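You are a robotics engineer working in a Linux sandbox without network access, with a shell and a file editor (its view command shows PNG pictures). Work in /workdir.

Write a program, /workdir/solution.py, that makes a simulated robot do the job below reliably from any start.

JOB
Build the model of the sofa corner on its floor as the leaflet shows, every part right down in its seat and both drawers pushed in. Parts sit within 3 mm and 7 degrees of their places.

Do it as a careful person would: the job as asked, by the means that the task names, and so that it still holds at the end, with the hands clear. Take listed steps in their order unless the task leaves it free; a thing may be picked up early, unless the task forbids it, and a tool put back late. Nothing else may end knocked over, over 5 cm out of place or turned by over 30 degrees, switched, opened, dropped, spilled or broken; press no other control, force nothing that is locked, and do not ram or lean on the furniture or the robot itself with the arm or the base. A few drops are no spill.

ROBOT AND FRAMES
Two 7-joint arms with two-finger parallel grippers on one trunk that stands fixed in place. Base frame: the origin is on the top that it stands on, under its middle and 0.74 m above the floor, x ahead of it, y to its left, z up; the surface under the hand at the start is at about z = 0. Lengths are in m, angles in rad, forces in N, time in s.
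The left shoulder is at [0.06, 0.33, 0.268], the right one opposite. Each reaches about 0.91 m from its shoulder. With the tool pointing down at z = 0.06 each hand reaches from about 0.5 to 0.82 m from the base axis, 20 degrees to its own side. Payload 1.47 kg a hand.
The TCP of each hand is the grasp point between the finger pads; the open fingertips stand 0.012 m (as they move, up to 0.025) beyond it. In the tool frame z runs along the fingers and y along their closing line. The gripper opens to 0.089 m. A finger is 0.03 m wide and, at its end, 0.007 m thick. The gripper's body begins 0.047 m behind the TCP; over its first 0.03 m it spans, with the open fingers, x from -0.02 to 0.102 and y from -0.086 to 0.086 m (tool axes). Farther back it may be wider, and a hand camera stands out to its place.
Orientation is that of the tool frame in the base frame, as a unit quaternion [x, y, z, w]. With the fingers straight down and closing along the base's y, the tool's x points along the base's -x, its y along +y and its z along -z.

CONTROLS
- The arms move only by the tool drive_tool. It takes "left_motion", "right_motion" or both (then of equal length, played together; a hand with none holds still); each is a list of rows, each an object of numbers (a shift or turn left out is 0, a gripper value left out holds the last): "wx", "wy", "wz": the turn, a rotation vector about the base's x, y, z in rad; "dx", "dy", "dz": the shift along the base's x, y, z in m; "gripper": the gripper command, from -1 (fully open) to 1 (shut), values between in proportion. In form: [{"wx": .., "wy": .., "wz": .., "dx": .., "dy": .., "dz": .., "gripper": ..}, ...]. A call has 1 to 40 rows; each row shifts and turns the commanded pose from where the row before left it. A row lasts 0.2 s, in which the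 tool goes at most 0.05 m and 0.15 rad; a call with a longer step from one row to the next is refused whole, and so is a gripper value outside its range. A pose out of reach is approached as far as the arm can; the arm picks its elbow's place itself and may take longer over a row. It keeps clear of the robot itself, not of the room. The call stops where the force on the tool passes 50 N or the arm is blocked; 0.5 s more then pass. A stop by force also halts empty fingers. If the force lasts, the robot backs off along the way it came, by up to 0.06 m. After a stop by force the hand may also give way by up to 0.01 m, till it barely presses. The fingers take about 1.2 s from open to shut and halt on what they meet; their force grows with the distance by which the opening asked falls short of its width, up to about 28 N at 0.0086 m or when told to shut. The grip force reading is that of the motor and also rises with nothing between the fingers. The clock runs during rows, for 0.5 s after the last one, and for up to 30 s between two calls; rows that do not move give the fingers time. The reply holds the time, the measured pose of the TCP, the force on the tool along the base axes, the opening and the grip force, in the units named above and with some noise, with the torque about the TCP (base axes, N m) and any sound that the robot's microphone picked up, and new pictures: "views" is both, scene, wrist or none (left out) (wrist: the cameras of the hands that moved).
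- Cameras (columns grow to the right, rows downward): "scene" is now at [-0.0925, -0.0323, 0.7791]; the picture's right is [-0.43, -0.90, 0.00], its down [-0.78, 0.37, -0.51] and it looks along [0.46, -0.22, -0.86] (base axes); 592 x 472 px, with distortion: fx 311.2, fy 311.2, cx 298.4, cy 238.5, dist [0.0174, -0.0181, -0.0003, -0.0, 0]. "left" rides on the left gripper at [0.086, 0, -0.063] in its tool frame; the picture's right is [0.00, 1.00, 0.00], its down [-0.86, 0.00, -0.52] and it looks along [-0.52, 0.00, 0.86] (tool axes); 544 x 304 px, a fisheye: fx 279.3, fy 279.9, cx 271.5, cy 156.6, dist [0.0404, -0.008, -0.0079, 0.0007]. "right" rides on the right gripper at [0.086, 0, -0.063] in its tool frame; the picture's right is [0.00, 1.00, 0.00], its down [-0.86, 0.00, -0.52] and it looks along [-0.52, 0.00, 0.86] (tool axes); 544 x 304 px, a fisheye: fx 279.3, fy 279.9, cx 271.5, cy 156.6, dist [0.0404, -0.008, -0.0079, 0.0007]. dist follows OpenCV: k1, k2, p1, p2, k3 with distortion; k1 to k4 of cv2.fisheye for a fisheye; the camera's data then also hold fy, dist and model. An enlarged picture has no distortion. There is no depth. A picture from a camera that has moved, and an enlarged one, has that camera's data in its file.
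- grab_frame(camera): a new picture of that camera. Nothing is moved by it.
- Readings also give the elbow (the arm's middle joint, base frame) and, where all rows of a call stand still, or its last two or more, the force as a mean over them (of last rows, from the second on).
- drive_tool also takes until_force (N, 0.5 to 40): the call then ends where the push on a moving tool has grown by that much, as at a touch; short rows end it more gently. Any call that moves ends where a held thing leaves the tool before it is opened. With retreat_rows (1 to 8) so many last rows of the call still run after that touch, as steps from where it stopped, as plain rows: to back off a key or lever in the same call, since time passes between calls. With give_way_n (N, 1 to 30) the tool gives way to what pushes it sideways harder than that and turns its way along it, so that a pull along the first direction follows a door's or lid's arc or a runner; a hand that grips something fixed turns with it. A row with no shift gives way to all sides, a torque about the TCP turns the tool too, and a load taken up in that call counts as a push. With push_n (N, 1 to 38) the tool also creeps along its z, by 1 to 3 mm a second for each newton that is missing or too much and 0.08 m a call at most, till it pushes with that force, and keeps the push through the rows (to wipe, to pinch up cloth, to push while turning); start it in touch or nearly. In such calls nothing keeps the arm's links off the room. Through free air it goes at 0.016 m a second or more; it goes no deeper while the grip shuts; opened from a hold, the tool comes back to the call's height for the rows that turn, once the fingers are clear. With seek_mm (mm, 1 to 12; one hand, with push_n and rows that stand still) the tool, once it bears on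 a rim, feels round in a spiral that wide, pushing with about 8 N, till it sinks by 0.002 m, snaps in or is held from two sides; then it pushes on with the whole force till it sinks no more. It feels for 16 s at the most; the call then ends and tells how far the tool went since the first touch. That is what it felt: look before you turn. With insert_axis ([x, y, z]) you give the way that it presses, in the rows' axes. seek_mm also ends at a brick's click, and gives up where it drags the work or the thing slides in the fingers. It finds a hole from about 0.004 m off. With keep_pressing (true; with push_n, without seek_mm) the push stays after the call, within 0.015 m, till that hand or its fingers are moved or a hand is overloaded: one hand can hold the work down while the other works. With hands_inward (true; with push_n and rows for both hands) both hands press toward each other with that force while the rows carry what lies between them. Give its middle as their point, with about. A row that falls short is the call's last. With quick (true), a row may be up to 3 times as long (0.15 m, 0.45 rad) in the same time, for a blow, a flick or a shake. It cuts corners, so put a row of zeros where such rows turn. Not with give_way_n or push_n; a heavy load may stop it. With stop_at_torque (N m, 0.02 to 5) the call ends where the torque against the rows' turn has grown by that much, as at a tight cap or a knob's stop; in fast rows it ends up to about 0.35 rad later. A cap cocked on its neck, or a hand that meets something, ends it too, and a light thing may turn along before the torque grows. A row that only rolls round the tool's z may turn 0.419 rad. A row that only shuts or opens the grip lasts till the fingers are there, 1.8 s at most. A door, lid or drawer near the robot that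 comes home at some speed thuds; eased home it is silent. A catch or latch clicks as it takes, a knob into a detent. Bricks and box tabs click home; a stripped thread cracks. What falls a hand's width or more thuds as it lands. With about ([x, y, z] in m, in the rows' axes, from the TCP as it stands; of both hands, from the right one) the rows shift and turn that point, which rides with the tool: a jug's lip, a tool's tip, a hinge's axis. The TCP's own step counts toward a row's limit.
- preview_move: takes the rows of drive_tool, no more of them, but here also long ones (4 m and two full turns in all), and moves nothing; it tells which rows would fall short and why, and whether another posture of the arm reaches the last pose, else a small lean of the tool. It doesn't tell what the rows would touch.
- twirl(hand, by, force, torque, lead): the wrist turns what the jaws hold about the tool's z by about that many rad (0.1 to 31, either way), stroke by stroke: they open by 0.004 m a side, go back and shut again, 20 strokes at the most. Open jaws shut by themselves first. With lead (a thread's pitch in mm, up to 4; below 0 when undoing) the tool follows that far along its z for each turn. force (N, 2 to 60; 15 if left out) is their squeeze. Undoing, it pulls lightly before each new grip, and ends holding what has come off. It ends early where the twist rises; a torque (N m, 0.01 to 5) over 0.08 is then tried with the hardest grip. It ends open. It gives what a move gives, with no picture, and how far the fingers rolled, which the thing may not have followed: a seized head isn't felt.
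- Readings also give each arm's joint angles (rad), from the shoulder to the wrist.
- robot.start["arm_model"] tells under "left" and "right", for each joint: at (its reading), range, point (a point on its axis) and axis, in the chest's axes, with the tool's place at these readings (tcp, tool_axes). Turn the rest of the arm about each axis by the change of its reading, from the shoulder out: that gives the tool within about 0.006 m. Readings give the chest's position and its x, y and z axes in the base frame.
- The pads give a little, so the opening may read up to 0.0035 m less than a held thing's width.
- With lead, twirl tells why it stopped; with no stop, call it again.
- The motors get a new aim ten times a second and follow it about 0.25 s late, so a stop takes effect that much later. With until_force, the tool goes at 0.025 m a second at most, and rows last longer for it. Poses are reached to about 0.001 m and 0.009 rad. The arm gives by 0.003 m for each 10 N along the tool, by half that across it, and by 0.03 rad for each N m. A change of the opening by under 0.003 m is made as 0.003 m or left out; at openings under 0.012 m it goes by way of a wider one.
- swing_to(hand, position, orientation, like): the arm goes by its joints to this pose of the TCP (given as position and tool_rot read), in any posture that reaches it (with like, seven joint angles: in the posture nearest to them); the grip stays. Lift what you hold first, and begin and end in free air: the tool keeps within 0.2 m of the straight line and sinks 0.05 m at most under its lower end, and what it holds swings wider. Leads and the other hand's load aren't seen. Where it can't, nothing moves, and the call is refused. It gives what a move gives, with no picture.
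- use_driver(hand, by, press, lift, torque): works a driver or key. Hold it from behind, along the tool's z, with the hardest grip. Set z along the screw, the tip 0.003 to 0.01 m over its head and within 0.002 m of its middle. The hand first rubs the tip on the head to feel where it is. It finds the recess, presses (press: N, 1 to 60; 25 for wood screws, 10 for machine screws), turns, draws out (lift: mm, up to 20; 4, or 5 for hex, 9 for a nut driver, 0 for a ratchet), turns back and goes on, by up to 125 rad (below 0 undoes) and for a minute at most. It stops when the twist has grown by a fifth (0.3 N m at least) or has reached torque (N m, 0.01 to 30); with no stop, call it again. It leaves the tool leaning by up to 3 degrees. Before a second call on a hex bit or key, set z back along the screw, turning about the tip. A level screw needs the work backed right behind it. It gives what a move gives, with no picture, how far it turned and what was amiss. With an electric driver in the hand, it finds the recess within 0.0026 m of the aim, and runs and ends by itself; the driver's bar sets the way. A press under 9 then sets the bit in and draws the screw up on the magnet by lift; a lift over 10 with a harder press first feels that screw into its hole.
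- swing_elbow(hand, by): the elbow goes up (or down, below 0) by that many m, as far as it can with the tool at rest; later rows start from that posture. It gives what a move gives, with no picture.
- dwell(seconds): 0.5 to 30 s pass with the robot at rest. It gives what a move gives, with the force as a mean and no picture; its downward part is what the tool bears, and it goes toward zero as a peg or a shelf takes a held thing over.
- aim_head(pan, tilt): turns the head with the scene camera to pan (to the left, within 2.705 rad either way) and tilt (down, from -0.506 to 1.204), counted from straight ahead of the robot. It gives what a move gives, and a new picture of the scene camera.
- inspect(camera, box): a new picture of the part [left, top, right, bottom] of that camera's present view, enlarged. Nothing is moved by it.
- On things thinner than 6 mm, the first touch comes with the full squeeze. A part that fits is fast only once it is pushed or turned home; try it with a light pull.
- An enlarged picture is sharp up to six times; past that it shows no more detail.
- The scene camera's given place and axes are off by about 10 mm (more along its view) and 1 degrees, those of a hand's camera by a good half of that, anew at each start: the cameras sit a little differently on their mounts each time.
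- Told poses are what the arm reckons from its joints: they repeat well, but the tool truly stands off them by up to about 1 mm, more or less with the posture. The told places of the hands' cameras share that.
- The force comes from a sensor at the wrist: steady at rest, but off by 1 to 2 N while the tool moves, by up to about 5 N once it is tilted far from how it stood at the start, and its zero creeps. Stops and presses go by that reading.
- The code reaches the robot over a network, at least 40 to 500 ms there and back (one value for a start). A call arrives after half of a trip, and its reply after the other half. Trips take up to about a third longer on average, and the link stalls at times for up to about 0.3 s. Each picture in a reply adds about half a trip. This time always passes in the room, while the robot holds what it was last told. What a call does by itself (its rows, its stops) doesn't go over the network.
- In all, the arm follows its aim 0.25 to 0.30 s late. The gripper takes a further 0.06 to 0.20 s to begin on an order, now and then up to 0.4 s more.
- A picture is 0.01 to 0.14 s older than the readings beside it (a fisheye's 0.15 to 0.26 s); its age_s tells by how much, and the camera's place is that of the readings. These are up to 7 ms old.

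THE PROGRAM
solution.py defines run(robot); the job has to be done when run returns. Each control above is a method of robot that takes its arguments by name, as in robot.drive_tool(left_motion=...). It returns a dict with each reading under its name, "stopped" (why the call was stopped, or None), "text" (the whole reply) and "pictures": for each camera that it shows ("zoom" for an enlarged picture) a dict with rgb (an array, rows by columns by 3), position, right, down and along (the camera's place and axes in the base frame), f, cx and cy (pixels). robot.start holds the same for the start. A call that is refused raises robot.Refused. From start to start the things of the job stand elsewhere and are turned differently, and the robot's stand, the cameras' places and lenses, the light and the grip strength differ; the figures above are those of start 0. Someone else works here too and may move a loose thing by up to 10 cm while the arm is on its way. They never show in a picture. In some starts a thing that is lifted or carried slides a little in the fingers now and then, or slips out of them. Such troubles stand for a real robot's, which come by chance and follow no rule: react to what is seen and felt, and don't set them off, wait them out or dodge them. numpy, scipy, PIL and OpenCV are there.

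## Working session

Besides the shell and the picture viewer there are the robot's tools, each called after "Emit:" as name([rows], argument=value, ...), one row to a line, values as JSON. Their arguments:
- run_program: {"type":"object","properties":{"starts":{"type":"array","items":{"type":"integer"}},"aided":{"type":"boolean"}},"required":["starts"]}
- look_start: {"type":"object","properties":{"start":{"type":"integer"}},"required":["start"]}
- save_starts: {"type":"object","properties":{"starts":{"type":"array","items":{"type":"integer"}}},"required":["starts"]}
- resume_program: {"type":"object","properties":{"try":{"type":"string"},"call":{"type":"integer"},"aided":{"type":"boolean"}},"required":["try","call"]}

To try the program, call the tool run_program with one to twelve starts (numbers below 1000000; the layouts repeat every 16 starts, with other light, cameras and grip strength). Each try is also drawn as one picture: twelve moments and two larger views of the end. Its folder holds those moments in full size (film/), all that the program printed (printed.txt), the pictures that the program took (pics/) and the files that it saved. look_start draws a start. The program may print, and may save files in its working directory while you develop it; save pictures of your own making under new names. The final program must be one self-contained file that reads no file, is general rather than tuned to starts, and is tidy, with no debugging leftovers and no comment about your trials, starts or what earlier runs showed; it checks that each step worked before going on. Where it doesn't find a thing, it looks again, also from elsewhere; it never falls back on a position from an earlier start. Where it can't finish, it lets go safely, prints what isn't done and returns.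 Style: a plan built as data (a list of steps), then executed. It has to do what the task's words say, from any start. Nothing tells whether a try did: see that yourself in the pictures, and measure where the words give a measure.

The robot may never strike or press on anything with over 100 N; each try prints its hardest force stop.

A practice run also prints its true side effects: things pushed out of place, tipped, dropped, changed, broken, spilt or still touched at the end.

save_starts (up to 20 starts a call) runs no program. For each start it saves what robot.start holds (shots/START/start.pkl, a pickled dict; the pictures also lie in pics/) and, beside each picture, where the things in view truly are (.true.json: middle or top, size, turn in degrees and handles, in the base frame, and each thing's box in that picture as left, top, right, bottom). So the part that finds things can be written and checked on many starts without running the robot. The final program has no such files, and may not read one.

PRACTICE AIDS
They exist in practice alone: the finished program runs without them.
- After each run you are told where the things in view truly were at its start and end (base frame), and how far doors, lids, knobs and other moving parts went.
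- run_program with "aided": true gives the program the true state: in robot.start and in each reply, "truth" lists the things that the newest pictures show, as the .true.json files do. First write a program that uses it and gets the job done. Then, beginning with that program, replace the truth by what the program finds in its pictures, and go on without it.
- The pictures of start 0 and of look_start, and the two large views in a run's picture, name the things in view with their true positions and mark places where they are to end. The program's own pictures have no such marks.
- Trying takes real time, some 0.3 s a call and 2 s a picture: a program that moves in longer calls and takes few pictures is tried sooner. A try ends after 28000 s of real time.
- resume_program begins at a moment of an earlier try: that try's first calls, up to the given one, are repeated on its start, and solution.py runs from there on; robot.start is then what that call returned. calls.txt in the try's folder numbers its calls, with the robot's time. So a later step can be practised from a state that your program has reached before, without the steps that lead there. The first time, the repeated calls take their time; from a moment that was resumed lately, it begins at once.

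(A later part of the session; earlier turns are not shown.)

Emit:
run_program(starts=[43,44,45,46,47,48,49,50,51,52,53,54])

```text
start 43: the program ran to its end; ended at 1320 s after 766 calls; force stops 0; side effects: none; picture: runs/045_start43/film.png
truly, at the start (base frame, m): model sofa leg middle [0.149, 0.073, 0.02], turned -95.0 degrees; model sofa leg middle [0.399, 0.268, 0.02], turned -59.0 degrees; model sofa leg middle [0.089, -0.163, 0.02], turned 75.0 degrees; model sofa leg middle [0.135, -0.174, 0.02], turned 61.0 degrees; model sofa base middle [0.301, 0.052, 0.012], turned -89.0 degrees; model seat pad middle [0.393, 0.105, 0.007], turned 15.0 degrees; model armrest middle [0.605, 0.046, 0.016], turned 159.0 degrees; model seat pad middle [0.471, -0.25, 0.007], turned -85.0 degrees; model armrest middle [0.473, 0.085, 0.016], turned 88.0 degrees; model sofa back middle [0.487, -0.057, 0.025], turned -86.0 degrees; model table trestle middle [0.257, -0.489, 0.025], turned -96.0 degrees; model table trestle middle [0.105, -0.436, 0.025], turned -68.0 degrees; model table top middle [0.373, -0.521, 0.005], turned -73.0 degrees; model lamp stand middle [0.263, -0.711, 0.056], turned 63.0 degrees; model lampshade middle [0.48, -0.398, 0.014], turned -74.0 degrees; model sideboard middle [0.098, -0.567, 0.039], turned 165.0 degrees
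truly, at the end (base frame, m): model sofa leg middle [0.324, -0.154, 0.039], turned -64.0 degrees; model sofa leg middle [0.323, -0.286, 0.039], turned -90.0 degrees; model sofa base middle [0.34, -0.221, 0.064], turned -90.0 degrees; model seat pad middle [0.332, -0.254, 0.075], turned -90.0 degrees; model armrest middle [0.331, -0.295, 0.084], turned -90.0 degrees; model seat pad middle [0.332, -0.188, 0.075], turned -90.0 degrees; model armrest middle [0.332, -0.145, 0.084], turned 89.0 degrees; model sofa back middle [0.361, -0.221, 0.093], turned -90.0 degrees; model table trestle middle [0.246, -0.188, 0.045], turned -90.0 degrees; model table trestle middle [0.246, -0.252, 0.045], turned 90.0 degrees; model table top middle [0.246, -0.22, 0.067], turned 90.0 degrees; model lamp stand middle [0.362, -0.1, 0.076], turned 153.0 degrees; model lampshade middle [0.362, -0.1, 0.134], turned -13.0 degrees; model sideboard middle [0.366, -0.372, 0.059], turned -90.0 degrees; model drawer middle [0.358, -0.349, 0.076], turned -90.0 degrees; model drawer middle [0.357, -0.397, 0.076], turned -90.0 degrees
left 5 [0.95 0.48 0.36 0.51 1.17]
right 5 [0.47 0.25 0.15 0.21 0.23]
On the way to the leg: the left arm was stopped: stopped in row 5 (left hand): the arm was blocked (arm near the other arm); the commanded pose is now the measured one.
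rear left leg: the left hand can't reach the leg that way.
left seat pad: the pad has been moved.
left trestle: the trestle is not clearly seen in its seat.
1340 s
The model is built.

start 44: the program ran to its end; ended at 3322 s after 1874 calls; force stops 0; side effects: none; picture: runs/045_start44/film.png
truly, at the start (base frame, m): model sofa leg middle [0.249, 0.25, 0.02], turned 66.0 degrees; model sofa leg middle [0.205, 0.425, 0.02], turned 124.0 degrees; model sofa leg middle [0.423, 0.26, 0.02], turned -93.0 degrees; model sofa base middle [0.3, 0.295, 0.012], turned -90.0 degrees; model seat pad middle [0.492, 0.049, 0.007], turned 80.0 degrees; model armrest middle [0.47, 0.519, 0.016], turned 81.0 degrees; model seat pad middle [0.435, 0.411, 0.007], turned 84.0 degrees; model armrest middle [0.37, 0.291, 0.016], turned 144.0 degrees; model sofa back middle [0.564, 0.327, 0.025], turned -87.0 degrees; model table trestle middle [0.339, -0.204, 0.025], turned -87.0 degrees; model table trestle middle [0.227, -0.272, 0.025], turned -67.0 degrees; model table top middle [0.554, -0.483, 0.005], turned 85.0 degrees; model lamp stand middle [0.157, -0.271, 0.056], turned 123.0 degrees; model lampshade middle [0.387, -0.545, 0.014], turned 26.0 degrees; model sideboard middle [0.126, -0.119, 0.039], turned -135.0 degrees; model drawer middle [0.589, -0.305, 0.01], turned 21.0 degrees
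truly, at the end (base frame, m): model sofa leg middle [0.323, -0.036, 0.039], turned 29.0 degrees; model sofa leg middle [0.358, 0.097, 0.039], turned 49.0 degrees; model sofa leg middle [0.323, 0.096, 0.039], turned -122.0 degrees; model sofa base middle [0.34, 0.031, 0.064], turned -90.0 degrees; model seat pad middle [0.332, -0.002, 0.075], turned 91.0 degrees; model armrest middle [0.332, 0.106, 0.084], turned 92.0 degrees; model seat pad middle [0.333, 0.064, 0.075], turned 90.0 degrees; model armrest middle [0.333, -0.045, 0.084], turned -90.0 degrees; model sofa back middle [0.361, 0.031, 0.093], turned -90.0 degrees; model table trestle middle [0.246, 0.062, 0.045], turned -90.0 degrees; model table trestle middle [0.247, -0.002, 0.045], turned -90.0 degrees; model table top middle [0.246, 0.03, 0.067], turned 90.0 degrees; model lamp stand middle [0.362, 0.151, 0.076], turned -102.0 degrees; model lampshade middle [0.362, 0.152, 0.134], turned 117.0 degrees; model sideboard middle [0.366, -0.121, 0.059], turned -90.0 degrees; model drawer middle [0.358, -0.097, 0.076], turned -90.0 degrees
right 6 [0.74 0.35 1.17 0.46 0.35 0.75]
left 5 [0.79 0.58 0.15 0.43 0.27]
vase: the sideboard doesn't look as it did.
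lamp stand: it needs a closer look.
vase: the sideboard doesn't look as it did.
vase: the sideboard doesn't look as it did.
right armrest: it needs a closer look.
sofa base: it needs a closer look.
right armrest: the base doesn't look as it did.
right armrest: the armrest had to be left on the way.
sofa back: it needs a closer look.
sofa back: the base doesn't look as it did.
sofa back: the back has shifted in the fingers.
sofa back: the back may have toppled.
sofa base: it needs a closer look.
sofa back: the back is not clearly seen in its seat.
vase: the vase is not clearly seen in its seat.
vase: the sideboard doesn't look as it did.
vase: the vase is not clearly seen in its seat.
vase: the sideboard doesn't look as it did.
vase: the vase is not clearly seen in its seat.
lamp stand: it needs a closer look.
window: the window is not clearly seen in its seat.
2251 s
The model is built.

start 45: the program ran to its end; ended at 1508 s after 936 calls; force stops 0; side effects: none; picture: runs/045_start45/film.png
truly, at the start (base frame, m): model sofa leg middle [0.169, 0.246, 0.02], turned -1.0 degrees; model sofa leg middle [0.128, -0.073, 0.02], turned -149.0 degrees; model sofa leg middle [0.495, 0.206, 0.02], turned -6.0 degrees; model sofa leg middle [0.125, 0.243, 0.02], turned 15.0 degrees; model sofa base middle [0.298, 0.151, 0.012], turned -87.0 degrees; model seat pad middle [0.384, 0.115, 0.007], turned -89.0 degrees; model armrest middle [0.032, 0.19, 0.016], turned -77.0 degrees; model seat pad middle [0.431, 0.406, 0.007], turned 78.0 degrees; model armrest middle [0.511, 0.097, 0.016], turned 77.0 degrees; model sofa back middle [0.447, 0.17, 0.025], turned -96.0 degrees; model table trestle middle [0.325, -0.379, 0.025], turned -68.0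 degrees; model table trestle middle [0.215, -0.424, 0.025], turned -98.0 degrees; model table top middle [0.111, -0.168, 0.005], turned 177.0 degrees; model lamp stand middle [0.591, -0.51, 0.056], turned 115.0 degrees; model lampshade middle [0.531, -0.482, 0.014], turned -154.0 degrees; model sideboard middle [0.16, -0.562, 0.039], turned 94.0 degrees
truly, at the end (base frame, m): model sofa leg middle [0.358, -0.186, 0.039], turned -61.0 degrees; model sofa leg middle [0.323, -0.186, 0.039], turned 166.0 degrees; model sofa leg middle [0.324, -0.054, 0.039], turned -4.0 degrees; model sofa leg middle [0.358, -0.054, 0.039], turned -29.0 degrees; model sofa base middle [0.34, -0.12, 0.064], turned -90.0 degrees; model seat pad middle [0.332, -0.153, 0.075], turned -90.0 degrees; model armrest middle [0.333, -0.195, 0.084], turned -90.0 degrees; model seat pad middle [0.332, -0.087, 0.075], turned 90.0 degrees; model armrest middle [0.332, -0.045, 0.084], turned 90.0 degrees; model sofa back middle [0.361, -0.12, 0.093], turned -90.0 degrees; model table trestle middle [0.246, -0.088, 0.045], turned 90.0 degrees; model table trestle middle [0.246, -0.152, 0.045], turned 90.0 degrees; model table top middle [0.246, -0.12, 0.067], turned -90.0 degrees; model lamp stand middle [0.363, 0.0, 0.076], turned -154.0 degrees; model lampshade middle [0.362, 0.0, 0.134], turned -63.0 degrees; model sideboard middle [0.367, -0.272, 0.059], turned -90.0 degrees
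left 5 [0.38 0.5  0.22 0.28 0.4 ]
right 5 [0.38 0.42 0.25 0.35 0.29]
left trestle: the trestle is not clearly seen in its seat.
lampshade: the lampshade could not be gripped.
On the way with the sideboard: the right arm was stopped: stopped in row 5 (right hand): the held thing left the tool; the commanded pose is now the measured one.
sideboard: the sideboard slipped out of the fingers.
On the way with the drawer: the right arm was stopped: stopped in row 15 (right hand): the held thing left the tool; the commanded pose is now the measured one.
left drawer: the drawer slipped out of the fingers.
1622 s
The model is built.

start 46: the program ran to its end; ended at 1831 s after 1021 calls; force stops 0; side effects: none; picture: runs/045_start46/film.png
truly, at the start (base frame, m): model sofa leg middle [0.478, -0.164, 0.02], turned -134.0 degrees; model sofa leg middle [0.24, 0.171, 0.02], turned -30.0 degrees; model sofa leg middle [0.016, -0.125, 0.02], turned -117.0 degrees; model sofa leg middle [0.117, 0.175, 0.02], turned -114.0 degrees; model sofa base middle [0.319, 0.091, 0.012], turned 95.0 degrees; model seat pad middle [0.164, 0.239, 0.007], turned -59.0 degrees; model armrest middle [0.386, 0.189, 0.016], turned 178.0 degrees; model seat pad middle [0.108, 0.075, 0.007], turned 175.0 degrees; model armrest middle [0.481, -0.099, 0.016], turned -157.0 degrees; model sofa back middle [0.465, 0.111, 0.025], turned 5.0 degrees; model table trestle middle [0.151, -0.412, 0.025], turned -103.0 degrees; model table trestle middle [0.31, -0.543, 0.025], turned -91.0 degrees; model table top middle [0.121, -0.626, 0.005], turned -47.0 degrees; model lamp stand middle [0.38, -0.482, 0.056], turned -46.0 degrees; model lampshade middle [0.288, -0.783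, 0.014], turned -41.0 degrees; model sideboard middle [0.335, -0.593, 0.039], turned -6.0 degrees
truly, at the end (base frame, m): model sofa leg middle [0.324, -0.154, 0.039], turned -134.0 degrees; model sofa leg middle [0.324, -0.286, 0.039], turned -90.0 degrees; model sofa base middle [0.341, -0.219, 0.064], turned -90.0 degrees; model seat pad middle [0.333, -0.187, 0.075], turned -90.0 degrees; model armrest middle [0.332, -0.144, 0.084], turned 90.0 degrees; model seat pad middle [0.333, -0.253, 0.075], turned 90.0 degrees; model armrest middle [0.334, -0.295, 0.084], turned 90.0 degrees; model sofa back middle [0.362, -0.22, 0.093], turned -90.0 degrees; model table trestle middle [0.246, -0.252, 0.045], turned 90.0 degrees; model table trestle middle [0.247, -0.188, 0.045], turned -90.0 degrees; model table top middle [0.246, -0.22, 0.067], turned 90.0 degrees; model lamp stand middle [0.362, -0.101, 0.076], turned 44.0 degrees; model lampshade middle [0.362, -0.1, 0.134], turned 30.0 degrees; model sideboard middle [0.366, -0.372, 0.059], turned -90.0 degrees; model drawer middle [0.358, -0.348, 0.076], turned -89.0 degrees; model drawer middle [0.358, -0.396, 0.076], turned -90.0 degrees
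left 5 [0.16 0.18 0.27 0.19 0.15]
right 5 [0.36 0.22 0.31 0.16 0.12]
On the way with the pad: the right arm was stopped: stopped in row 6 (right hand): the held thing left the tool; the commanded pose is now the measured one.
left seat pad: the pad slipped out of the fingers.
left trestle: the trestle is not where it was seen.
right trestle: the trestle is not where it was seen.
right trestle: the trestle could not be gripped.
right trestle: the trestle is not where it was seen.
right trestle: the trestle can't be taken as it was seen.
right trestle: the trestle is not clearly seen in its seat.
table top: the table top has been moved.
right drawer: the drawer may have toppled.
1787 s
The model is built.

start 47: the program ran to its end; ended at 1242 s after 748 calls; force stops 0; side effects: none; picture: runs/045_start47/film.png
truly, at the start (base frame, m): model sofa leg middle [0.096, -0.07, 0.02], turned -23.0 degrees; model sofa leg middle [0.073, 0.064, 0.02], turned 39.0 degrees; model sofa leg middle [0.111, 0.014, 0.02], turned 48.0 degrees; model sofa leg middle [0.143, -0.091, 0.02], turned -84.0 degrees; model sofa base middle [0.07, 0.16, 0.012], turned 166.0 degrees; model seat pad middle [0.217, 0.293, 0.007], turned 132.0 degrees; model armrest middle [0.376, 0.25, 0.016], turned -141.0 degrees; model seat pad middle [0.312, 0.115, 0.007], turned 49.0 degrees; model armrest middle [0.342, 0.348, 0.016], turned -40.0 degrees; model sofa back middle [0.538, 0.201, 0.025], turned 7.0 degrees; model table trestle middle [0.306, -0.387, 0.025], turned -76.0 degrees; model table trestle middle [0.195, -0.445, 0.025], turned -78.0 degrees; model table top middle [0.124, -0.196, 0.005], turned -117.0 degrees; model lamp stand middle [0.545, -0.616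, 0.056], turned 179.0 degrees; model lampshade middle [0.395, -0.622, 0.014], turned -44.0 degrees; model sideboard middle [0.476, -0.266, 0.039], turned -101.0 degrees
truly, at the end (base frame, m): model sofa leg middle [0.323, -0.054, 0.039], turned 47.0 degrees; model sofa leg middle [0.324, -0.186, 0.039], turned -39.0 degrees; model sofa base middle [0.341, -0.12, 0.064], turned -90.0 degrees; model seat pad middle [0.333, -0.152, 0.075], turned 90.0 degrees; model armrest middle [0.334, -0.045, 0.084], turned -90.0 degrees; model seat pad middle [0.333, -0.088, 0.075], turned 90.0 degrees; model armrest middle [0.333, -0.195, 0.084], turned -90.0 degrees; model sofa back middle [0.362, -0.12, 0.093], turned -90.0 degrees; model table trestle middle [0.246, -0.088, 0.045], turned -90.0 degrees; model table trestle middle [0.246, -0.152, 0.045], turned 91.0 degrees; model table top middle [0.246, -0.12, 0.067], turned -90.0 degrees; model lamp stand middle [0.363, 0.001, 0.076], turned -106.0 degrees; model lampshade middle [0.363, 0.001, 0.134], turned 45.0 degrees; model sideboard middle [0.367, -0.272, 0.059], turned -90.0 degrees; model drawer middle [0.358, -0.248, 0.076], turned -91.0 degrees; model drawer middle [0.359, -0.296, 0.076], turned -90.0 degrees
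left 5 [0.26 0.22 0.2  0.26 0.18]
right 5 [0.15 0.56 0.16 0.16 0.49]
right trestle: the trestle is not clearly seen in its seat.
lampshade: the lampshade is not clearly seen in its seat.
1292 s
The model is built.

start 48: the program ran to its end; ended at 1372 s after 724 calls; force stops 0; side effects: none; picture: runs/045_start48/film.png
truly, at the start (base frame, m): model sofa leg middle [0.103, -0.178, 0.02], turned -41.0 degrees; model sofa leg middle [0.363, -0.011, 0.02], turned -155.0 degrees; model sofa leg middle [0.365, 0.296, 0.02], turned -65.0 degrees; model sofa leg middle [0.581, 0.06, 0.02], turned -95.0 degrees; model sofa base middle [0.294, 0.036, 0.012], turned -88.0 degrees; model seat pad middle [0.435, 0.094, 0.007], turned -94.0 degrees; model armrest middle [0.161, 0.176, 0.016], turned -69.0 degrees; model seat pad middle [0.44, 0.01, 0.007], turned -35.0 degrees; model armrest middle [0.265, 0.18, 0.016], turned -81.0 degrees; model sofa back middle [0.452, -0.23, 0.025], turned -90.0 degrees; model table trestle middle [0.134, -0.47, 0.025], turned -86.0 degrees; model table trestle middle [0.209, -0.496, 0.025], turned -58.0 degrees; model table top middle [0.13, -0.715, 0.005], turned -74.0 degrees; model lamp stand middle [0.374, -0.65, 0.056], turned 41.0 degrees; model lampshade middle [0.143, -0.549, 0.014], turned 105.0 degrees; model sideboard middle [0.328, -0.55, 0.039], turned 128.0 degrees
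truly, at the end (base frame, m): model sofa leg middle [0.357, -0.154, 0.039], turned -26.0 degrees; model sofa leg middle [0.324, -0.154, 0.039], turned -170.0 degrees; model sofa leg middle [0.324, -0.286, 0.039], turned -94.0 degrees; model sofa leg middle [0.358, -0.286, 0.039], turned -139.0 degrees; model sofa base middle [0.34, -0.219, 0.064], turned -90.0 degrees; model seat pad middle [0.332, -0.186, 0.075], turned -90.0 degrees; model armrest middle [0.333, -0.294, 0.084], turned -90.0 degrees; model seat pad middle [0.333, -0.253, 0.075], turned -90.0 degrees; model armrest middle [0.332, -0.144, 0.084], turned -90.0 degrees; model sofa back middle [0.362, -0.219, 0.093], turned -90.0 degrees; model table trestle middle [0.246, -0.252, 0.045], turned 90.0 degrees; model table trestle middle [0.246, -0.187, 0.045], turned 90.0 degrees; model table top middle [0.246, -0.22, 0.067], turned 90.0 degrees; model lamp stand middle [0.362, -0.1, 0.076], turned 131.0 degrees; model lampshade middle [0.363, -0.1, 0.134], turned -150.0 degrees; model sideboard middle [0.366, -0.372, 0.059], turned -90.0 degrees
left 5 [0.4  0.4  0.18 0.15 0.35]
right 4 [0.25 0.41 0.11 0.22]
window: it needs a closer look.
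1271 s
The model is built.

start 49: the program ran to its end; ended at 1423 s after 880 calls; force stops 0; side effects: none; picture: runs/045_start49/film.png
truly, at the start (base frame, m): model sofa leg middle [0.365, 0.152, 0.02], turned 170.0 degrees; model sofa leg middle [0.468, -0.131, 0.02], turned 126.0 degrees; model sofa leg middle [0.136, -0.169, 0.02], turned 99.0 degrees; model sofa base middle [0.295, 0.036, 0.012], turned -87.0 degrees; model seat pad middle [0.093, 0.2, 0.007], turned 69.0 degrees; model armrest middle [0.106, 0.047, 0.016], turned -70.0 degrees; model seat pad middle [0.375, 0.001, 0.007], turned -104.0 degrees; model armrest middle [0.165, 0.129, 0.016], turned -11.0 degrees; model sofa back middle [0.328, 0.291, 0.025], turned -14.0 degrees; model table trestle middle [0.149, -0.384, 0.025], turned -95.0 degrees; model table trestle middle [0.173, -0.517, 0.025], turned -103.0 degrees; model table top middle [0.301, -0.503, 0.005], turned 94.0 degrees; model lamp stand middle [0.238, -0.767, 0.056], turned -54.0 degrees; model lampshade middle [0.03, -0.573, 0.014], turned -107.0 degrees; model sideboard middle [0.387, -0.513, 0.039], turned -97.0 degrees; model drawer middle [0.31, -0.637, 0.01], turned -143.0 degrees
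truly, at the end (base frame, m): model sofa leg middle [0.323, -0.154, 0.039], turned 139.0 degrees; model sofa leg middle [0.322, -0.286, 0.039], turned 80.0 degrees; model sofa base middle [0.34, -0.221, 0.064], turned -90.0 degrees; model seat pad middle [0.332, -0.254, 0.075], turned -90.0 degrees; model armrest middle [0.332, -0.296, 0.084], turned 90.0 degrees; model seat pad middle [0.332, -0.189, 0.075], turned -90.0 degrees; model armrest middle [0.333, -0.145, 0.084], turned -90.0 degrees; model sofa back middle [0.361, -0.222, 0.093], turned -90.0 degrees; model table trestle middle [0.246, -0.252, 0.045], turned 89.0 degrees; model table trestle middle [0.246, -0.188, 0.045], turned 90.0 degrees; model table top middle [0.246, -0.22, 0.067], turned 90.0 degrees; model lamp stand middle [0.362, -0.101, 0.076], turned 52.0 degrees; model lampshade middle [0.362, -0.1, 0.134], turned 29.0 degrees; model sideboard middle [0.367, -0.372, 0.059], turned -90.0 degrees; model drawer middle [0.358, -0.348, 0.076], turned -91.0 degrees; model drawer middle [0.358, -0.396, 0.076], turned -90.0 degrees
left 5 [0.22 0.33 0.34 0.12 0.32]
right 6 [0.68 0.47 0.23 0.45 0.43 0.7 ]
On the way with the back: the right arm was stopped: stopped in row 5 (right hand): the held thing left the tool; the commanded pose is now the measured one.
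sofa back: the back slipped out of the fingers.
sofa back: the back doesn't go into its seat.
sofa back: the back may have toppled.
On the way with the trestle: the right arm was stopped: stopped in row 5 (right hand): the held thing left the tool; the commanded pose is now the measured one.
right trestle: the trestle slipped out of the fingers.
1497 s
The model is built.

start 50: the program ran to its end; ended at 2084 s after 984 calls; force stops 0; side effects: none; picture: runs/045_start50/film.png
truly, at the start (base frame, m): model sofa leg middle [0.078, 0.147, 0.02], turned 157.0 degrees; model sofa leg middle [0.338, 0.259, 0.02], turned 160.0 degrees; model sofa leg middle [0.388, 0.183, 0.02], turned 52.0 degrees; model sofa leg middle [0.326, 0.184, 0.02], turned -147.0 degrees; model sofa base middle [0.3, 0.032, 0.012], turned -88.0 degrees; model seat pad middle [0.382, -0.023, 0.007], turned -175.0 degrees; model armrest middle [0.153, -0.075, 0.016], turned -153.0 degrees; model seat pad middle [0.549, 0.0, 0.007], turned 9.0 degrees; model armrest middle [0.397, 0.045, 0.016], turned -106.0 degrees; model sofa back middle [0.552, 0.144, 0.025], turned -161.0 degrees; model table trestle middle [0.116, -0.428, 0.025], turned -94.0 degrees; model table trestle middle [0.215, -0.559, 0.025], turned -123.0 degrees; model table top middle [0.11, -0.51, 0.005], turned -135.0 degrees; model lamp stand middle [0.59, -0.668, 0.056], turned 77.0 degrees; model lampshade middle [0.163, -0.623, 0.014], turned -169.0 degrees; model sideboard middle [0.344, -0.514, 0.039], turned -28.0 degrees
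truly, at the end (base frame, m): model sofa leg middle [0.323, -0.153, 0.039], turned 129.0 degrees; model sofa leg middle [0.358, -0.285, 0.039], turned 7.0 degrees; model sofa leg middle [0.324, -0.285, 0.039], turned 168.0 degrees; model sofa base middle [0.341, -0.219, 0.064], turned -90.0 degrees; model seat pad middle [0.333, -0.186, 0.075], turned -90.0 degrees; model armrest middle [0.333, -0.143, 0.084], turned -90.0 degrees; model seat pad middle [0.333, -0.252, 0.075], turned -90.0 degrees; model armrest middle [0.333, -0.294, 0.084], turned -90.0 degrees; model sofa back middle [0.361, -0.219, 0.093], turned -90.0 degrees; model table trestle middle [0.246, -0.251, 0.045], turned 90.0 degrees; model table trestle middle [0.247, -0.188, 0.045], turned -90.0 degrees; model table top middle [0.246, -0.219, 0.067], turned 90.0 degrees; model lamp stand middle [0.362, -0.1, 0.076], turned 153.0 degrees; model lampshade middle [0.363, -0.101, 0.134], turned -65.0 degrees; model sideboard middle [0.367, -0.372, 0.059], turned -90.0 degrees; model drawer middle [0.359, -0.348, 0.076], turned -90.0 degrees
left 5 [0.23 0.1  0.27 0.16 0.17]
right 6 [0.53 0.33 0.34 0.35 0.37 0.33]
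right trestle: the trestle is not where it was seen.
right trestle: the trestle is not where it was seen.
right trestle: the trestle can't be taken as it was seen.
right trestle: the trestle can't be taken as it was seen.
right trestle: the trestle is not where it was seen.
right trestle: the trestle is not where it was seen.
right trestle: the trestle can't be taken as it was seen.
right trestle: the trestle can't be taken as it was seen.
right trestle: the trestle is not where it was seen.
window: it needs a closer look.
1942 s
The model is built.

start 51: the program ran to its end; ended at 1477 s after 857 calls; force stops 0; side effects: none; picture: runs/045_start51/film.png
truly, at the start (base frame, m): model sofa leg middle [0.446, 0.23, 0.02], turned 29.0 degrees; model sofa leg middle [0.079, 0.167, 0.02], turned 50.0 degrees; model sofa leg middle [0.121, 0.23, 0.02], turned -71.0 degrees; model sofa leg middle [0.449, 0.315, 0.02], turned 83.0 degrees; model sofa base middle [0.294, 0.256, 0.012], turned -96.0 degrees; model seat pad middle [0.388, 0.433, 0.007], turned -112.0 degrees; model armrest middle [0.56, 0.263, 0.016], turned 63.0 degrees; model seat pad middle [0.382, 0.192, 0.007], turned 87.0 degrees; model armrest middle [0.548, 0.323, 0.016], turned -32.0 degrees; model sofa back middle [0.478, 0.116, 0.025], turned 94.0 degrees; model table trestle middle [0.16, -0.243, 0.025], turned -129.0 degrees; model table trestle middle [0.287, -0.282, 0.025], turned -109.0 degrees; model table top middle [0.069, -0.143, 0.005], turned -85.0 degrees; model lamp stand middle [0.281, -0.48, 0.056], turned -138.0 degrees; model lampshade middle [0.196, -0.323, 0.014], turned -139.0 degrees; model sideboard middle [0.586, -0.373, 0.039], turned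 -85.0 degrees
truly, at the end (base frame, m): model sofa leg middle [0.324, -0.086, 0.039], turned 29.0 degrees; model sofa leg middle [0.358, 0.046, 0.039], turned 21.0 degrees; model sofa leg middle [0.358, -0.086, 0.039], turned -87.0 degrees; model sofa leg middle [0.324, 0.046, 0.039], turned 68.0 degrees; model sofa base middle [0.341, -0.021, 0.064], turned -90.0 degrees; model seat pad middle [0.333, 0.011, 0.075], turned -90.0 degrees; model armrest middle [0.332, -0.096, 0.084], turned 90.0 degrees; model seat pad middle [0.332, -0.054, 0.075], turned 90.0 degrees; model armrest middle [0.333, 0.055, 0.084], turned -90.0 degrees; model sofa back middle [0.362, -0.021, 0.093], turned -90.0 degrees; model table trestle middle [0.246, 0.012, 0.045], turned -90.0 degrees; model table trestle middle [0.246, -0.052, 0.045], turned -90.0 degrees; model table top middle [0.246, -0.019, 0.067], turned -90.0 degrees; model lamp stand middle [0.362, 0.099, 0.076], turned -46.0 degrees; model lampshade middle [0.362, 0.099, 0.134], turned 145.0 degrees; model sideboard middle [0.366, -0.172, 0.059], turned -90.0 degrees
left 5 [0.39 0.37 0.3  0.32 0.26]
right 5 [0.23 0.18 0.18 0.25 0.41]
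On the way with the pad: the left arm was stopped: stopped in row 5 (left hand): the held thing left the tool; the commanded pose is now the measured one.
right seat pad: the pad slipped out of the fingers.
table top: the table top is not clearly seen in its seat.
lamp stand: the lamp stand is not clearly seen in its seat.
1461 s
The model is built.

start 52: the program ran to its end; ended at 1913 s after 885 calls; force stops 0; side effects: none; picture: runs/045_start52/film.png
truly, at the start (base frame, m): model sofa leg middle [0.425, 0.297, 0.02], turned 161.0 degrees; model sofa leg middle [0.332, 0.465, 0.02], turned -76.0 degrees; model sofa leg middle [0.435, 0.361, 0.02], turned -34.0 degrees; model sofa leg middle [0.161, 0.322, 0.02], turned -122.0 degrees; model sofa base middle [0.317, 0.351, 0.012], turned -103.0 degrees; model seat pad middle [0.206, 0.516, 0.007], turned 77.0 degrees; model armrest middle [0.289, 0.507, 0.016], turned 122.0 degrees; model seat pad middle [0.133, 0.204, 0.007], turned -151.0 degrees; model armrest middle [0.473, 0.118, 0.016], turned 160.0 degrees; model sofa back middle [0.508, 0.452, 0.025], turned 88.0 degrees; model table trestle middle [0.153, -0.095, 0.025], turned -75.0 degrees; model table trestle middle [0.208, -0.25, 0.025], turned -94.0 degrees; model table top middle [0.069, -0.144, 0.005], turned 99.0 degrees; model lamp stand middle [0.234, -0.205, 0.056], turned -166.0 degrees; model lampshade middle [0.361, -0.447, 0.014], turned -4.0 degrees; model sideboard middle [0.477, -0.032, 0.039], turned 89.0 degrees
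truly, at the end (base frame, m): model sofa leg middle [0.358, 0.146, 0.039], turned 131.0 degrees; model sofa leg middle [0.324, 0.014, 0.039], turned -151.0 degrees; model sofa leg middle [0.323, 0.146, 0.039], turned -64.0 degrees; model sofa leg middle [0.357, 0.014, 0.039], turned 176.0 degrees; model sofa base middle [0.341, 0.079, 0.064], turned -90.0 degrees; model seat pad middle [0.333, 0.112, 0.075], turned 90.0 degrees; model armrest middle [0.333, 0.154, 0.084], turned 90.0 degrees; model seat pad middle [0.332, 0.046, 0.075], turned 90.0 degrees; model armrest middle [0.333, 0.003, 0.084], turned 90.0 degrees; model sofa back middle [0.362, 0.079, 0.093], turned -90.0 degrees; model table trestle middle [0.246, 0.112, 0.045], turned -90.0 degrees; model table trestle middle [0.208, -0.25, 0.025], turned -94.0 degrees; model table top middle [0.069, -0.144, 0.005], turned 99.0 degrees; model lamp stand middle [0.234, -0.205, 0.056], turned -166.0 degrees; model lampshade middle [0.361, -0.447, 0.014], turned -4.0 degrees; model sideboard middle [0.1, 0.12, 0.039], turned 90.0 degrees
right 6 [0.42 0.22 0.16 0.27 0.35 0.27]
left 5 [0.27 0.33 0.08 0.28 0.43]
right seat pad: the pad is not where it was seen.
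right seat pad: the right hand can't reach the pad that way.
left armrest: the armrest is not clearly seen in its seat.
right armrest: the armrest is not clearly seen in its seat.
right trestle: the trestle is not where it was seen.
right trestle: the trestle can't be taken as it was seen.
right trestle: the trestle is not where it was seen.
right trestle: the trestle is not where it was seen.
right trestle: the trestle can't be taken as it was seen.
right trestle: the trestle can't be taken as it was seen.
right trestle: the trestle can't be taken as it was seen.
right trestle: the trestle can't be taken as it was seen.
right trestle: the trestle is not where it was seen.
right trestle: the trestle can't be taken as it was seen.
right trestle: the trestle is not where it was seen.
right trestle: the trestle can't be taken as it was seen.
right trestle: the trestle can't be taken as it was seen.
Stopped: the right trestle could not be put in its seat.
1840 s
Not done: right trestle, table top, lamp stand, lampshade, sideboard, vase, left drawer, right drawer, window.

start 53: the program ran to its end; ended at 1647 s after 906 calls; force stops 0; side effects: none; picture: runs/045_start53/film.png
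truly, at the start (base frame, m): model sofa leg middle [0.227, 0.218, 0.02], turned -65.0 degrees; model sofa base middle [0.413, 0.233, 0.012], turned 156.0 degrees; model seat pad middle [0.426, -0.187, 0.007], turned 154.0 degrees; model armrest middle [0.122, 0.11, 0.016], turned 60.0 degrees; model seat pad middle [0.248, 0.021, 0.007], turned -133.0 degrees; model armrest middle [0.299, -0.061, 0.016], turned -56.0 degrees; model sofa back middle [0.376, 0.062, 0.025], turned -104.0 degrees; model table trestle middle [0.177, -0.526, 0.025], turned -68.0 degrees; model table trestle middle [0.177, -0.609, 0.025], turned -79.0 degrees; model table top middle [0.032, -0.531, 0.005], turned -64.0 degrees; model lamp stand middle [0.147, -0.687, 0.056], turned 134.0 degrees; model lampshade middle [0.421, -0.486, 0.014], turned -96.0 degrees; model sideboard middle [0.27, -0.552, 0.039], turned -176.0 degrees; model drawer middle [0.271, -0.687, 0.01], turned 113.0 degrees; model drawer middle [0.38, -0.744, 0.01], turned 10.0 degrees; model vase middle [0.094, -0.701, 0.019], turned 141.0 degrees
truly, at the end (base frame, m): model sofa leg middle [0.308, -0.336, 0.039], turned -139.0 degrees; model sofa leg middle [0.274, -0.204, 0.039], turned 178.0 degrees; model sofa leg middle [0.273, -0.336, 0.039], turned -8.0 degrees; model sofa base middle [0.291, -0.269, 0.064], turned -90.0 degrees; model seat pad middle [0.283, -0.237, 0.075], turned 90.0 degrees; model armrest middle [0.283, -0.345, 0.084], turned -90.0 degrees; model seat pad middle [0.283, -0.301, 0.075], turned 90.0 degrees; model armrest middle [0.283, -0.195, 0.084], turned -90.0 degrees; model sofa back middle [0.312, -0.269, 0.093], turned -90.0 degrees; model table trestle middle [0.197,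 -0.302, 0.045], turned 90.0 degrees; model table trestle middle [0.197, -0.238, 0.045], turned 90.0 degrees; model table top middle [0.197, -0.271, 0.067], turned 90.0 degrees; model lamp stand middle [0.312, -0.15, 0.076], turned -106.0 degrees; model lampshade middle [0.313, -0.15, 0.134], turned -36.0 degrees; model sideboard middle [0.317, -0.422, 0.059], turned -90.0 degrees; model drawer middle [0.309, -0.399, 0.076], turned -90.0 degrees
left 5 [0.29 0.22 0.25 0.37 0.28]
right 4 [0.35 0.37 0.17 0.32]
front right leg: the leg can't be taken as it was seen.
sofa back: the base doesn't look as it did.
lamp stand: the lamp stand is not clearly seen in its seat.
window: it needs a closer look.
1700 s
The model is built.

start 54: the program ran to its end; ended at 1127 s after 654 calls; force stops 0; side effects: none; picture: runs/045_start54/film.png
truly, at the start (base frame, m): model sofa leg middle [0.27, 0.158, 0.02], turned 45.0 degrees; model sofa leg middle [0.145, -0.235, 0.02], turned -125.0 degrees; model sofa leg middle [0.138, 0.037, 0.02], turned -139.0 degrees; model sofa leg middle [0.355, 0.197, 0.02], turned 74.0 degrees; model sofa base middle [0.31, 0.043, 0.012], turned -85.0 degrees; model seat pad middle [0.561, 0.125, 0.007], turned -34.0 degrees; model armrest middle [0.233, 0.24, 0.016], turned 50.0 degrees; model seat pad middle [0.505, 0.038, 0.007], turned -162.0 degrees; model armrest middle [0.321, 0.209, 0.016], turned -2.0 degrees; model sofa back middle [0.408, 0.074, 0.025], turned -104.0 degrees; model table trestle middle [0.13, -0.41, 0.025], turned -76.0 degrees; model table trestle middle [0.224, -0.524, 0.025], turned -85.0 degrees; model table top middle [0.355, -0.512, 0.005], turned -113.0 degrees; model lamp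 stand middle [0.115, -0.524, 0.056], turned -11.0 degrees; model lampshade middle [0.159, -0.694, 0.014], turned 142.0 degrees; model sideboard middle [0.271, -0.658, 0.039], turned -80.0 degrees
truly, at the end (base frame, m): model sofa leg middle [0.324, -0.286, 0.039], turned -15.0 degrees; model sofa leg middle [0.358, -0.154, 0.039], turned -109.0 degrees; model sofa leg middle [0.324, -0.154, 0.039], turned -95.0 degrees; model sofa leg middle [0.357, -0.286, 0.039], turned 28.0 degrees; model sofa base middle [0.341, -0.22, 0.064], turned -90.0 degrees; model seat pad middle [0.333, -0.254, 0.075], turned -90.0 degrees; model armrest middle [0.333, -0.145, 0.084], turned 90.0 degrees; model seat pad middle [0.334, -0.188, 0.075], turned -90.0 degrees; model armrest middle [0.333, -0.296, 0.084], turned -90.0 degrees; model sofa back middle [0.362, -0.221, 0.093], turned -90.0 degrees; model table trestle middle [0.246, -0.252, 0.045], turned 90.0 degrees; model table trestle middle [0.246, -0.188, 0.045], turned -90.0 degrees; model table top middle [0.246, -0.22, 0.067], turned -90.0 degrees; model lamp stand middle [0.361, -0.101, 0.076], turned 109.0 degrees; model lampshade middle [0.362, -0.101, 0.134], turned -114.0 degrees; model sideboard middle [0.366, -0.372, 0.059], turned -90.0 degrees
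left 5 [0.46 0.22 0.38 0.33 0.17]
right 5 [0.33 0.19 0.29 0.37 0.26]
1133 s
The model is built.
```

```bash
cd /workdir; ls runs | tail -5; ls runs/045* | head -20; wc -l src/*.py
```

```text
045_start50
045_start51
045_start52
045_start53
045_start54
runs/045_start43:
calls.txt
film
film.png
final.jpg
log.txt
pics
printed.txt
room.pkl
s001_look_leg.jpg
s001_look_leg.pkl
s002_grip_leg.jpg
s002_grip_leg.pkl
s003_seat_leg.jpg
s003_seat_leg.pkl
s004_after_leg.jpg
s004_after_leg.pkl
s005_look_leg.jpg
s005_look_leg.pkl
s006_grip_leg.jpg
   185 src/a_geometry.py
   177 src/b_space.py
   181 src/c_view.py
   156 src/d_parts.py
   208 src/e_robot.py
    80 src/f_sight.py
   245 src/fa_spot.py
   198 src/g_moves.py
   223 src/h_survey.py
   413 src/i_grasp.py
   382 src/j_work.py
   198 src/k_plan.py
  2646 total
```

```bash
cd /workdir; grep -n -i "trestle" runs/045_start52/log.txt | cut -c1-260 | head -60
```

```text
18:found trestle [152.5  -94.88  25.  ] [0. 0. 1.] 105.12 ([0.58, 0.57, 0.45, 0.59, 0.53], 0.74)
19:found trestle [533.34 -49.07  25.  ] [0. 0. 1.] 2.79 ([0.85, 0.6, 0.78], 0.51)
169:== left trestle t 943.80 1071
180:== left trestle t 1030.20 1108
181:seat L trestle from [153. -95.  25.] w48 t-0/-0 m9/5 h[0, 0, 21] so22 to [245.83 111.95  20.  ] [0. 0. 1.]
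182:look trestle [0.07 0.13 0.  ] 0.09 0.82 1.00
184:held trestle [ 0.01  0.02  0.06  0.01 -1.83  1.47] 0.86 [ 0.12 -1.63] 0.88 [ 0.09 -5.43] 0.90
189:== right trestle t 1065.20 1130
190:seat L trestle from [533. -49.  25.] w48 t-0/-0 m9/9 h[-12, 0, 35] so22 to [246.1   47.95  20.  ] [0. 0. 1.]
191:look trestle [-4.23 -6.04 -0.  ] -3.45 0.39 0.29
192:TROUBLE the trestle is not where it was seen
193:== right trestle t 1077.40 1140
195:found trestle [533.53 -77.37  24.  ] [0. 1. 0.] -178.76 ([0.77], 0.49)
196:== right trestle t 1117.00 1186
202:== right trestle t 1175.50 1268
204:TROUBLE the trestle can't be taken as it was seen
205:== right trestle t 1175.50 1305
206:found trestle [ 540.92 -145.63   25.  ] [0. 0. 1.] 3.47 ([0.57, 0.18, 0.58], 0.53)
207:== right trestle t 1213.30 1358
208:seat R trestle from [ 541. -146.   25.] w48 t-0/-0 m9/9 h[-16, 0, 31] so22 to [246.1   47.95  20.  ] [0. 0. 1.]
209:look trestle [ 3.73 -2.22  0.  ] 0.39 0.31 0.75
210:TROUBLE the trestle is not where it was seen
211:== right trestle t 1242.80 1375
212:found trestle [526.75  51.27  25.  ] [0. 0. 1.] 4.93 ([0.73], 0.52)
213:== right trestle t 1272.00 1398
214:seat R trestle from [527.  51.  25.] w48 t-0/-0 m9/9 h[-16, 0, 31] so22 to [246.1   47.95  20.  ] [0. 0. 1.]
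215:look trestle [ 5.94 -6.84 -0.  ] -1.12 0.40 0.74
216:TROUBLE the trestle is not where it was seen
217:== right trestle t 1296.10 1408
218:found trestle [529.63  24.7   24.  ] [0. 1. 0.] 0.33 ([0.67, 0.58], 0.58)
219:== right trestle t 1333.90 1447
221:TROUBLE the trestle can't be taken as it was seen
222:== right trestle t 1333.90 1490
223:found trestle [528.46  71.19  27.52] [-0.05  1.    0.03] 1.08 ([0.51, 0.71], 0.6)
224:== right trestle t 1405.50 1523
226:TROUBLE the trestle can't be taken as it was seen
227:== right trestle t 1405.50 1547
228:found trestle [530.59  51.25  24.  ] [0. 1. 0.] 177.23 ([0.68, 0.55], 0.54)
229:== right trestle t 1475.00 1572
231:TROUBLE the trestle can't be taken as it was seen
232:== right trestle t 1475.00 1594
233:found trestle [530.33  24.27  24.  ] [0. 1. 0.] 3.30 ([0.67, 0.53], 0.6)
234:== right trestle t 1543.50 1625
236:TROUBLE the trestle can't be taken as it was seen
237:== right trestle t 1543.50 1652
238:found trestle [528.97  49.97  25.  ] [0. 0. 1.] 3.77 ([0.57, 0.79], 0.56)
239:== right trestle t 1614.20 1677
240:seat R trestle from [529.  50.  25.] w48 t-0/-0 m9/9 h[-16, 0, 31] so22 to [246.1   47.95  20.  ] [0. 0. 1.]
241:look trestle [ 3.47 -3.29  0.  ] 0.03 0.37 0.74
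242:TROUBLE the trestle is not where it was seen
243:== right trestle t 1638.00 1685
244:found trestle [530.64  13.42  24.  ] [0. 1. 0.] 3.46 ([0.64, 0.47], 0.61)
245:== right trestle t 1677.50 1705
247:TROUBLE the trestle can't be taken as it was seen
248:== right trestle t 1677.50 1725
249:found trestle [530.22  30.92  25.  ] [0. 0. 1.] 3.61 ([0.59, 0.74], 0.69)
250:== right trestle t 1749.20 1748
251:seat R trestle from [530.  31.  25.] w48 t-0/-0 m9/9 h[-16, 0, 31] so22 to [246.1   47.95  20.  ] [0. 0. 1.]
252:look trestle [ 3.4  -2.39  0.  ] 0.21 0.41 0.74
253:TROUBLE the trestle is not where it was seen
```

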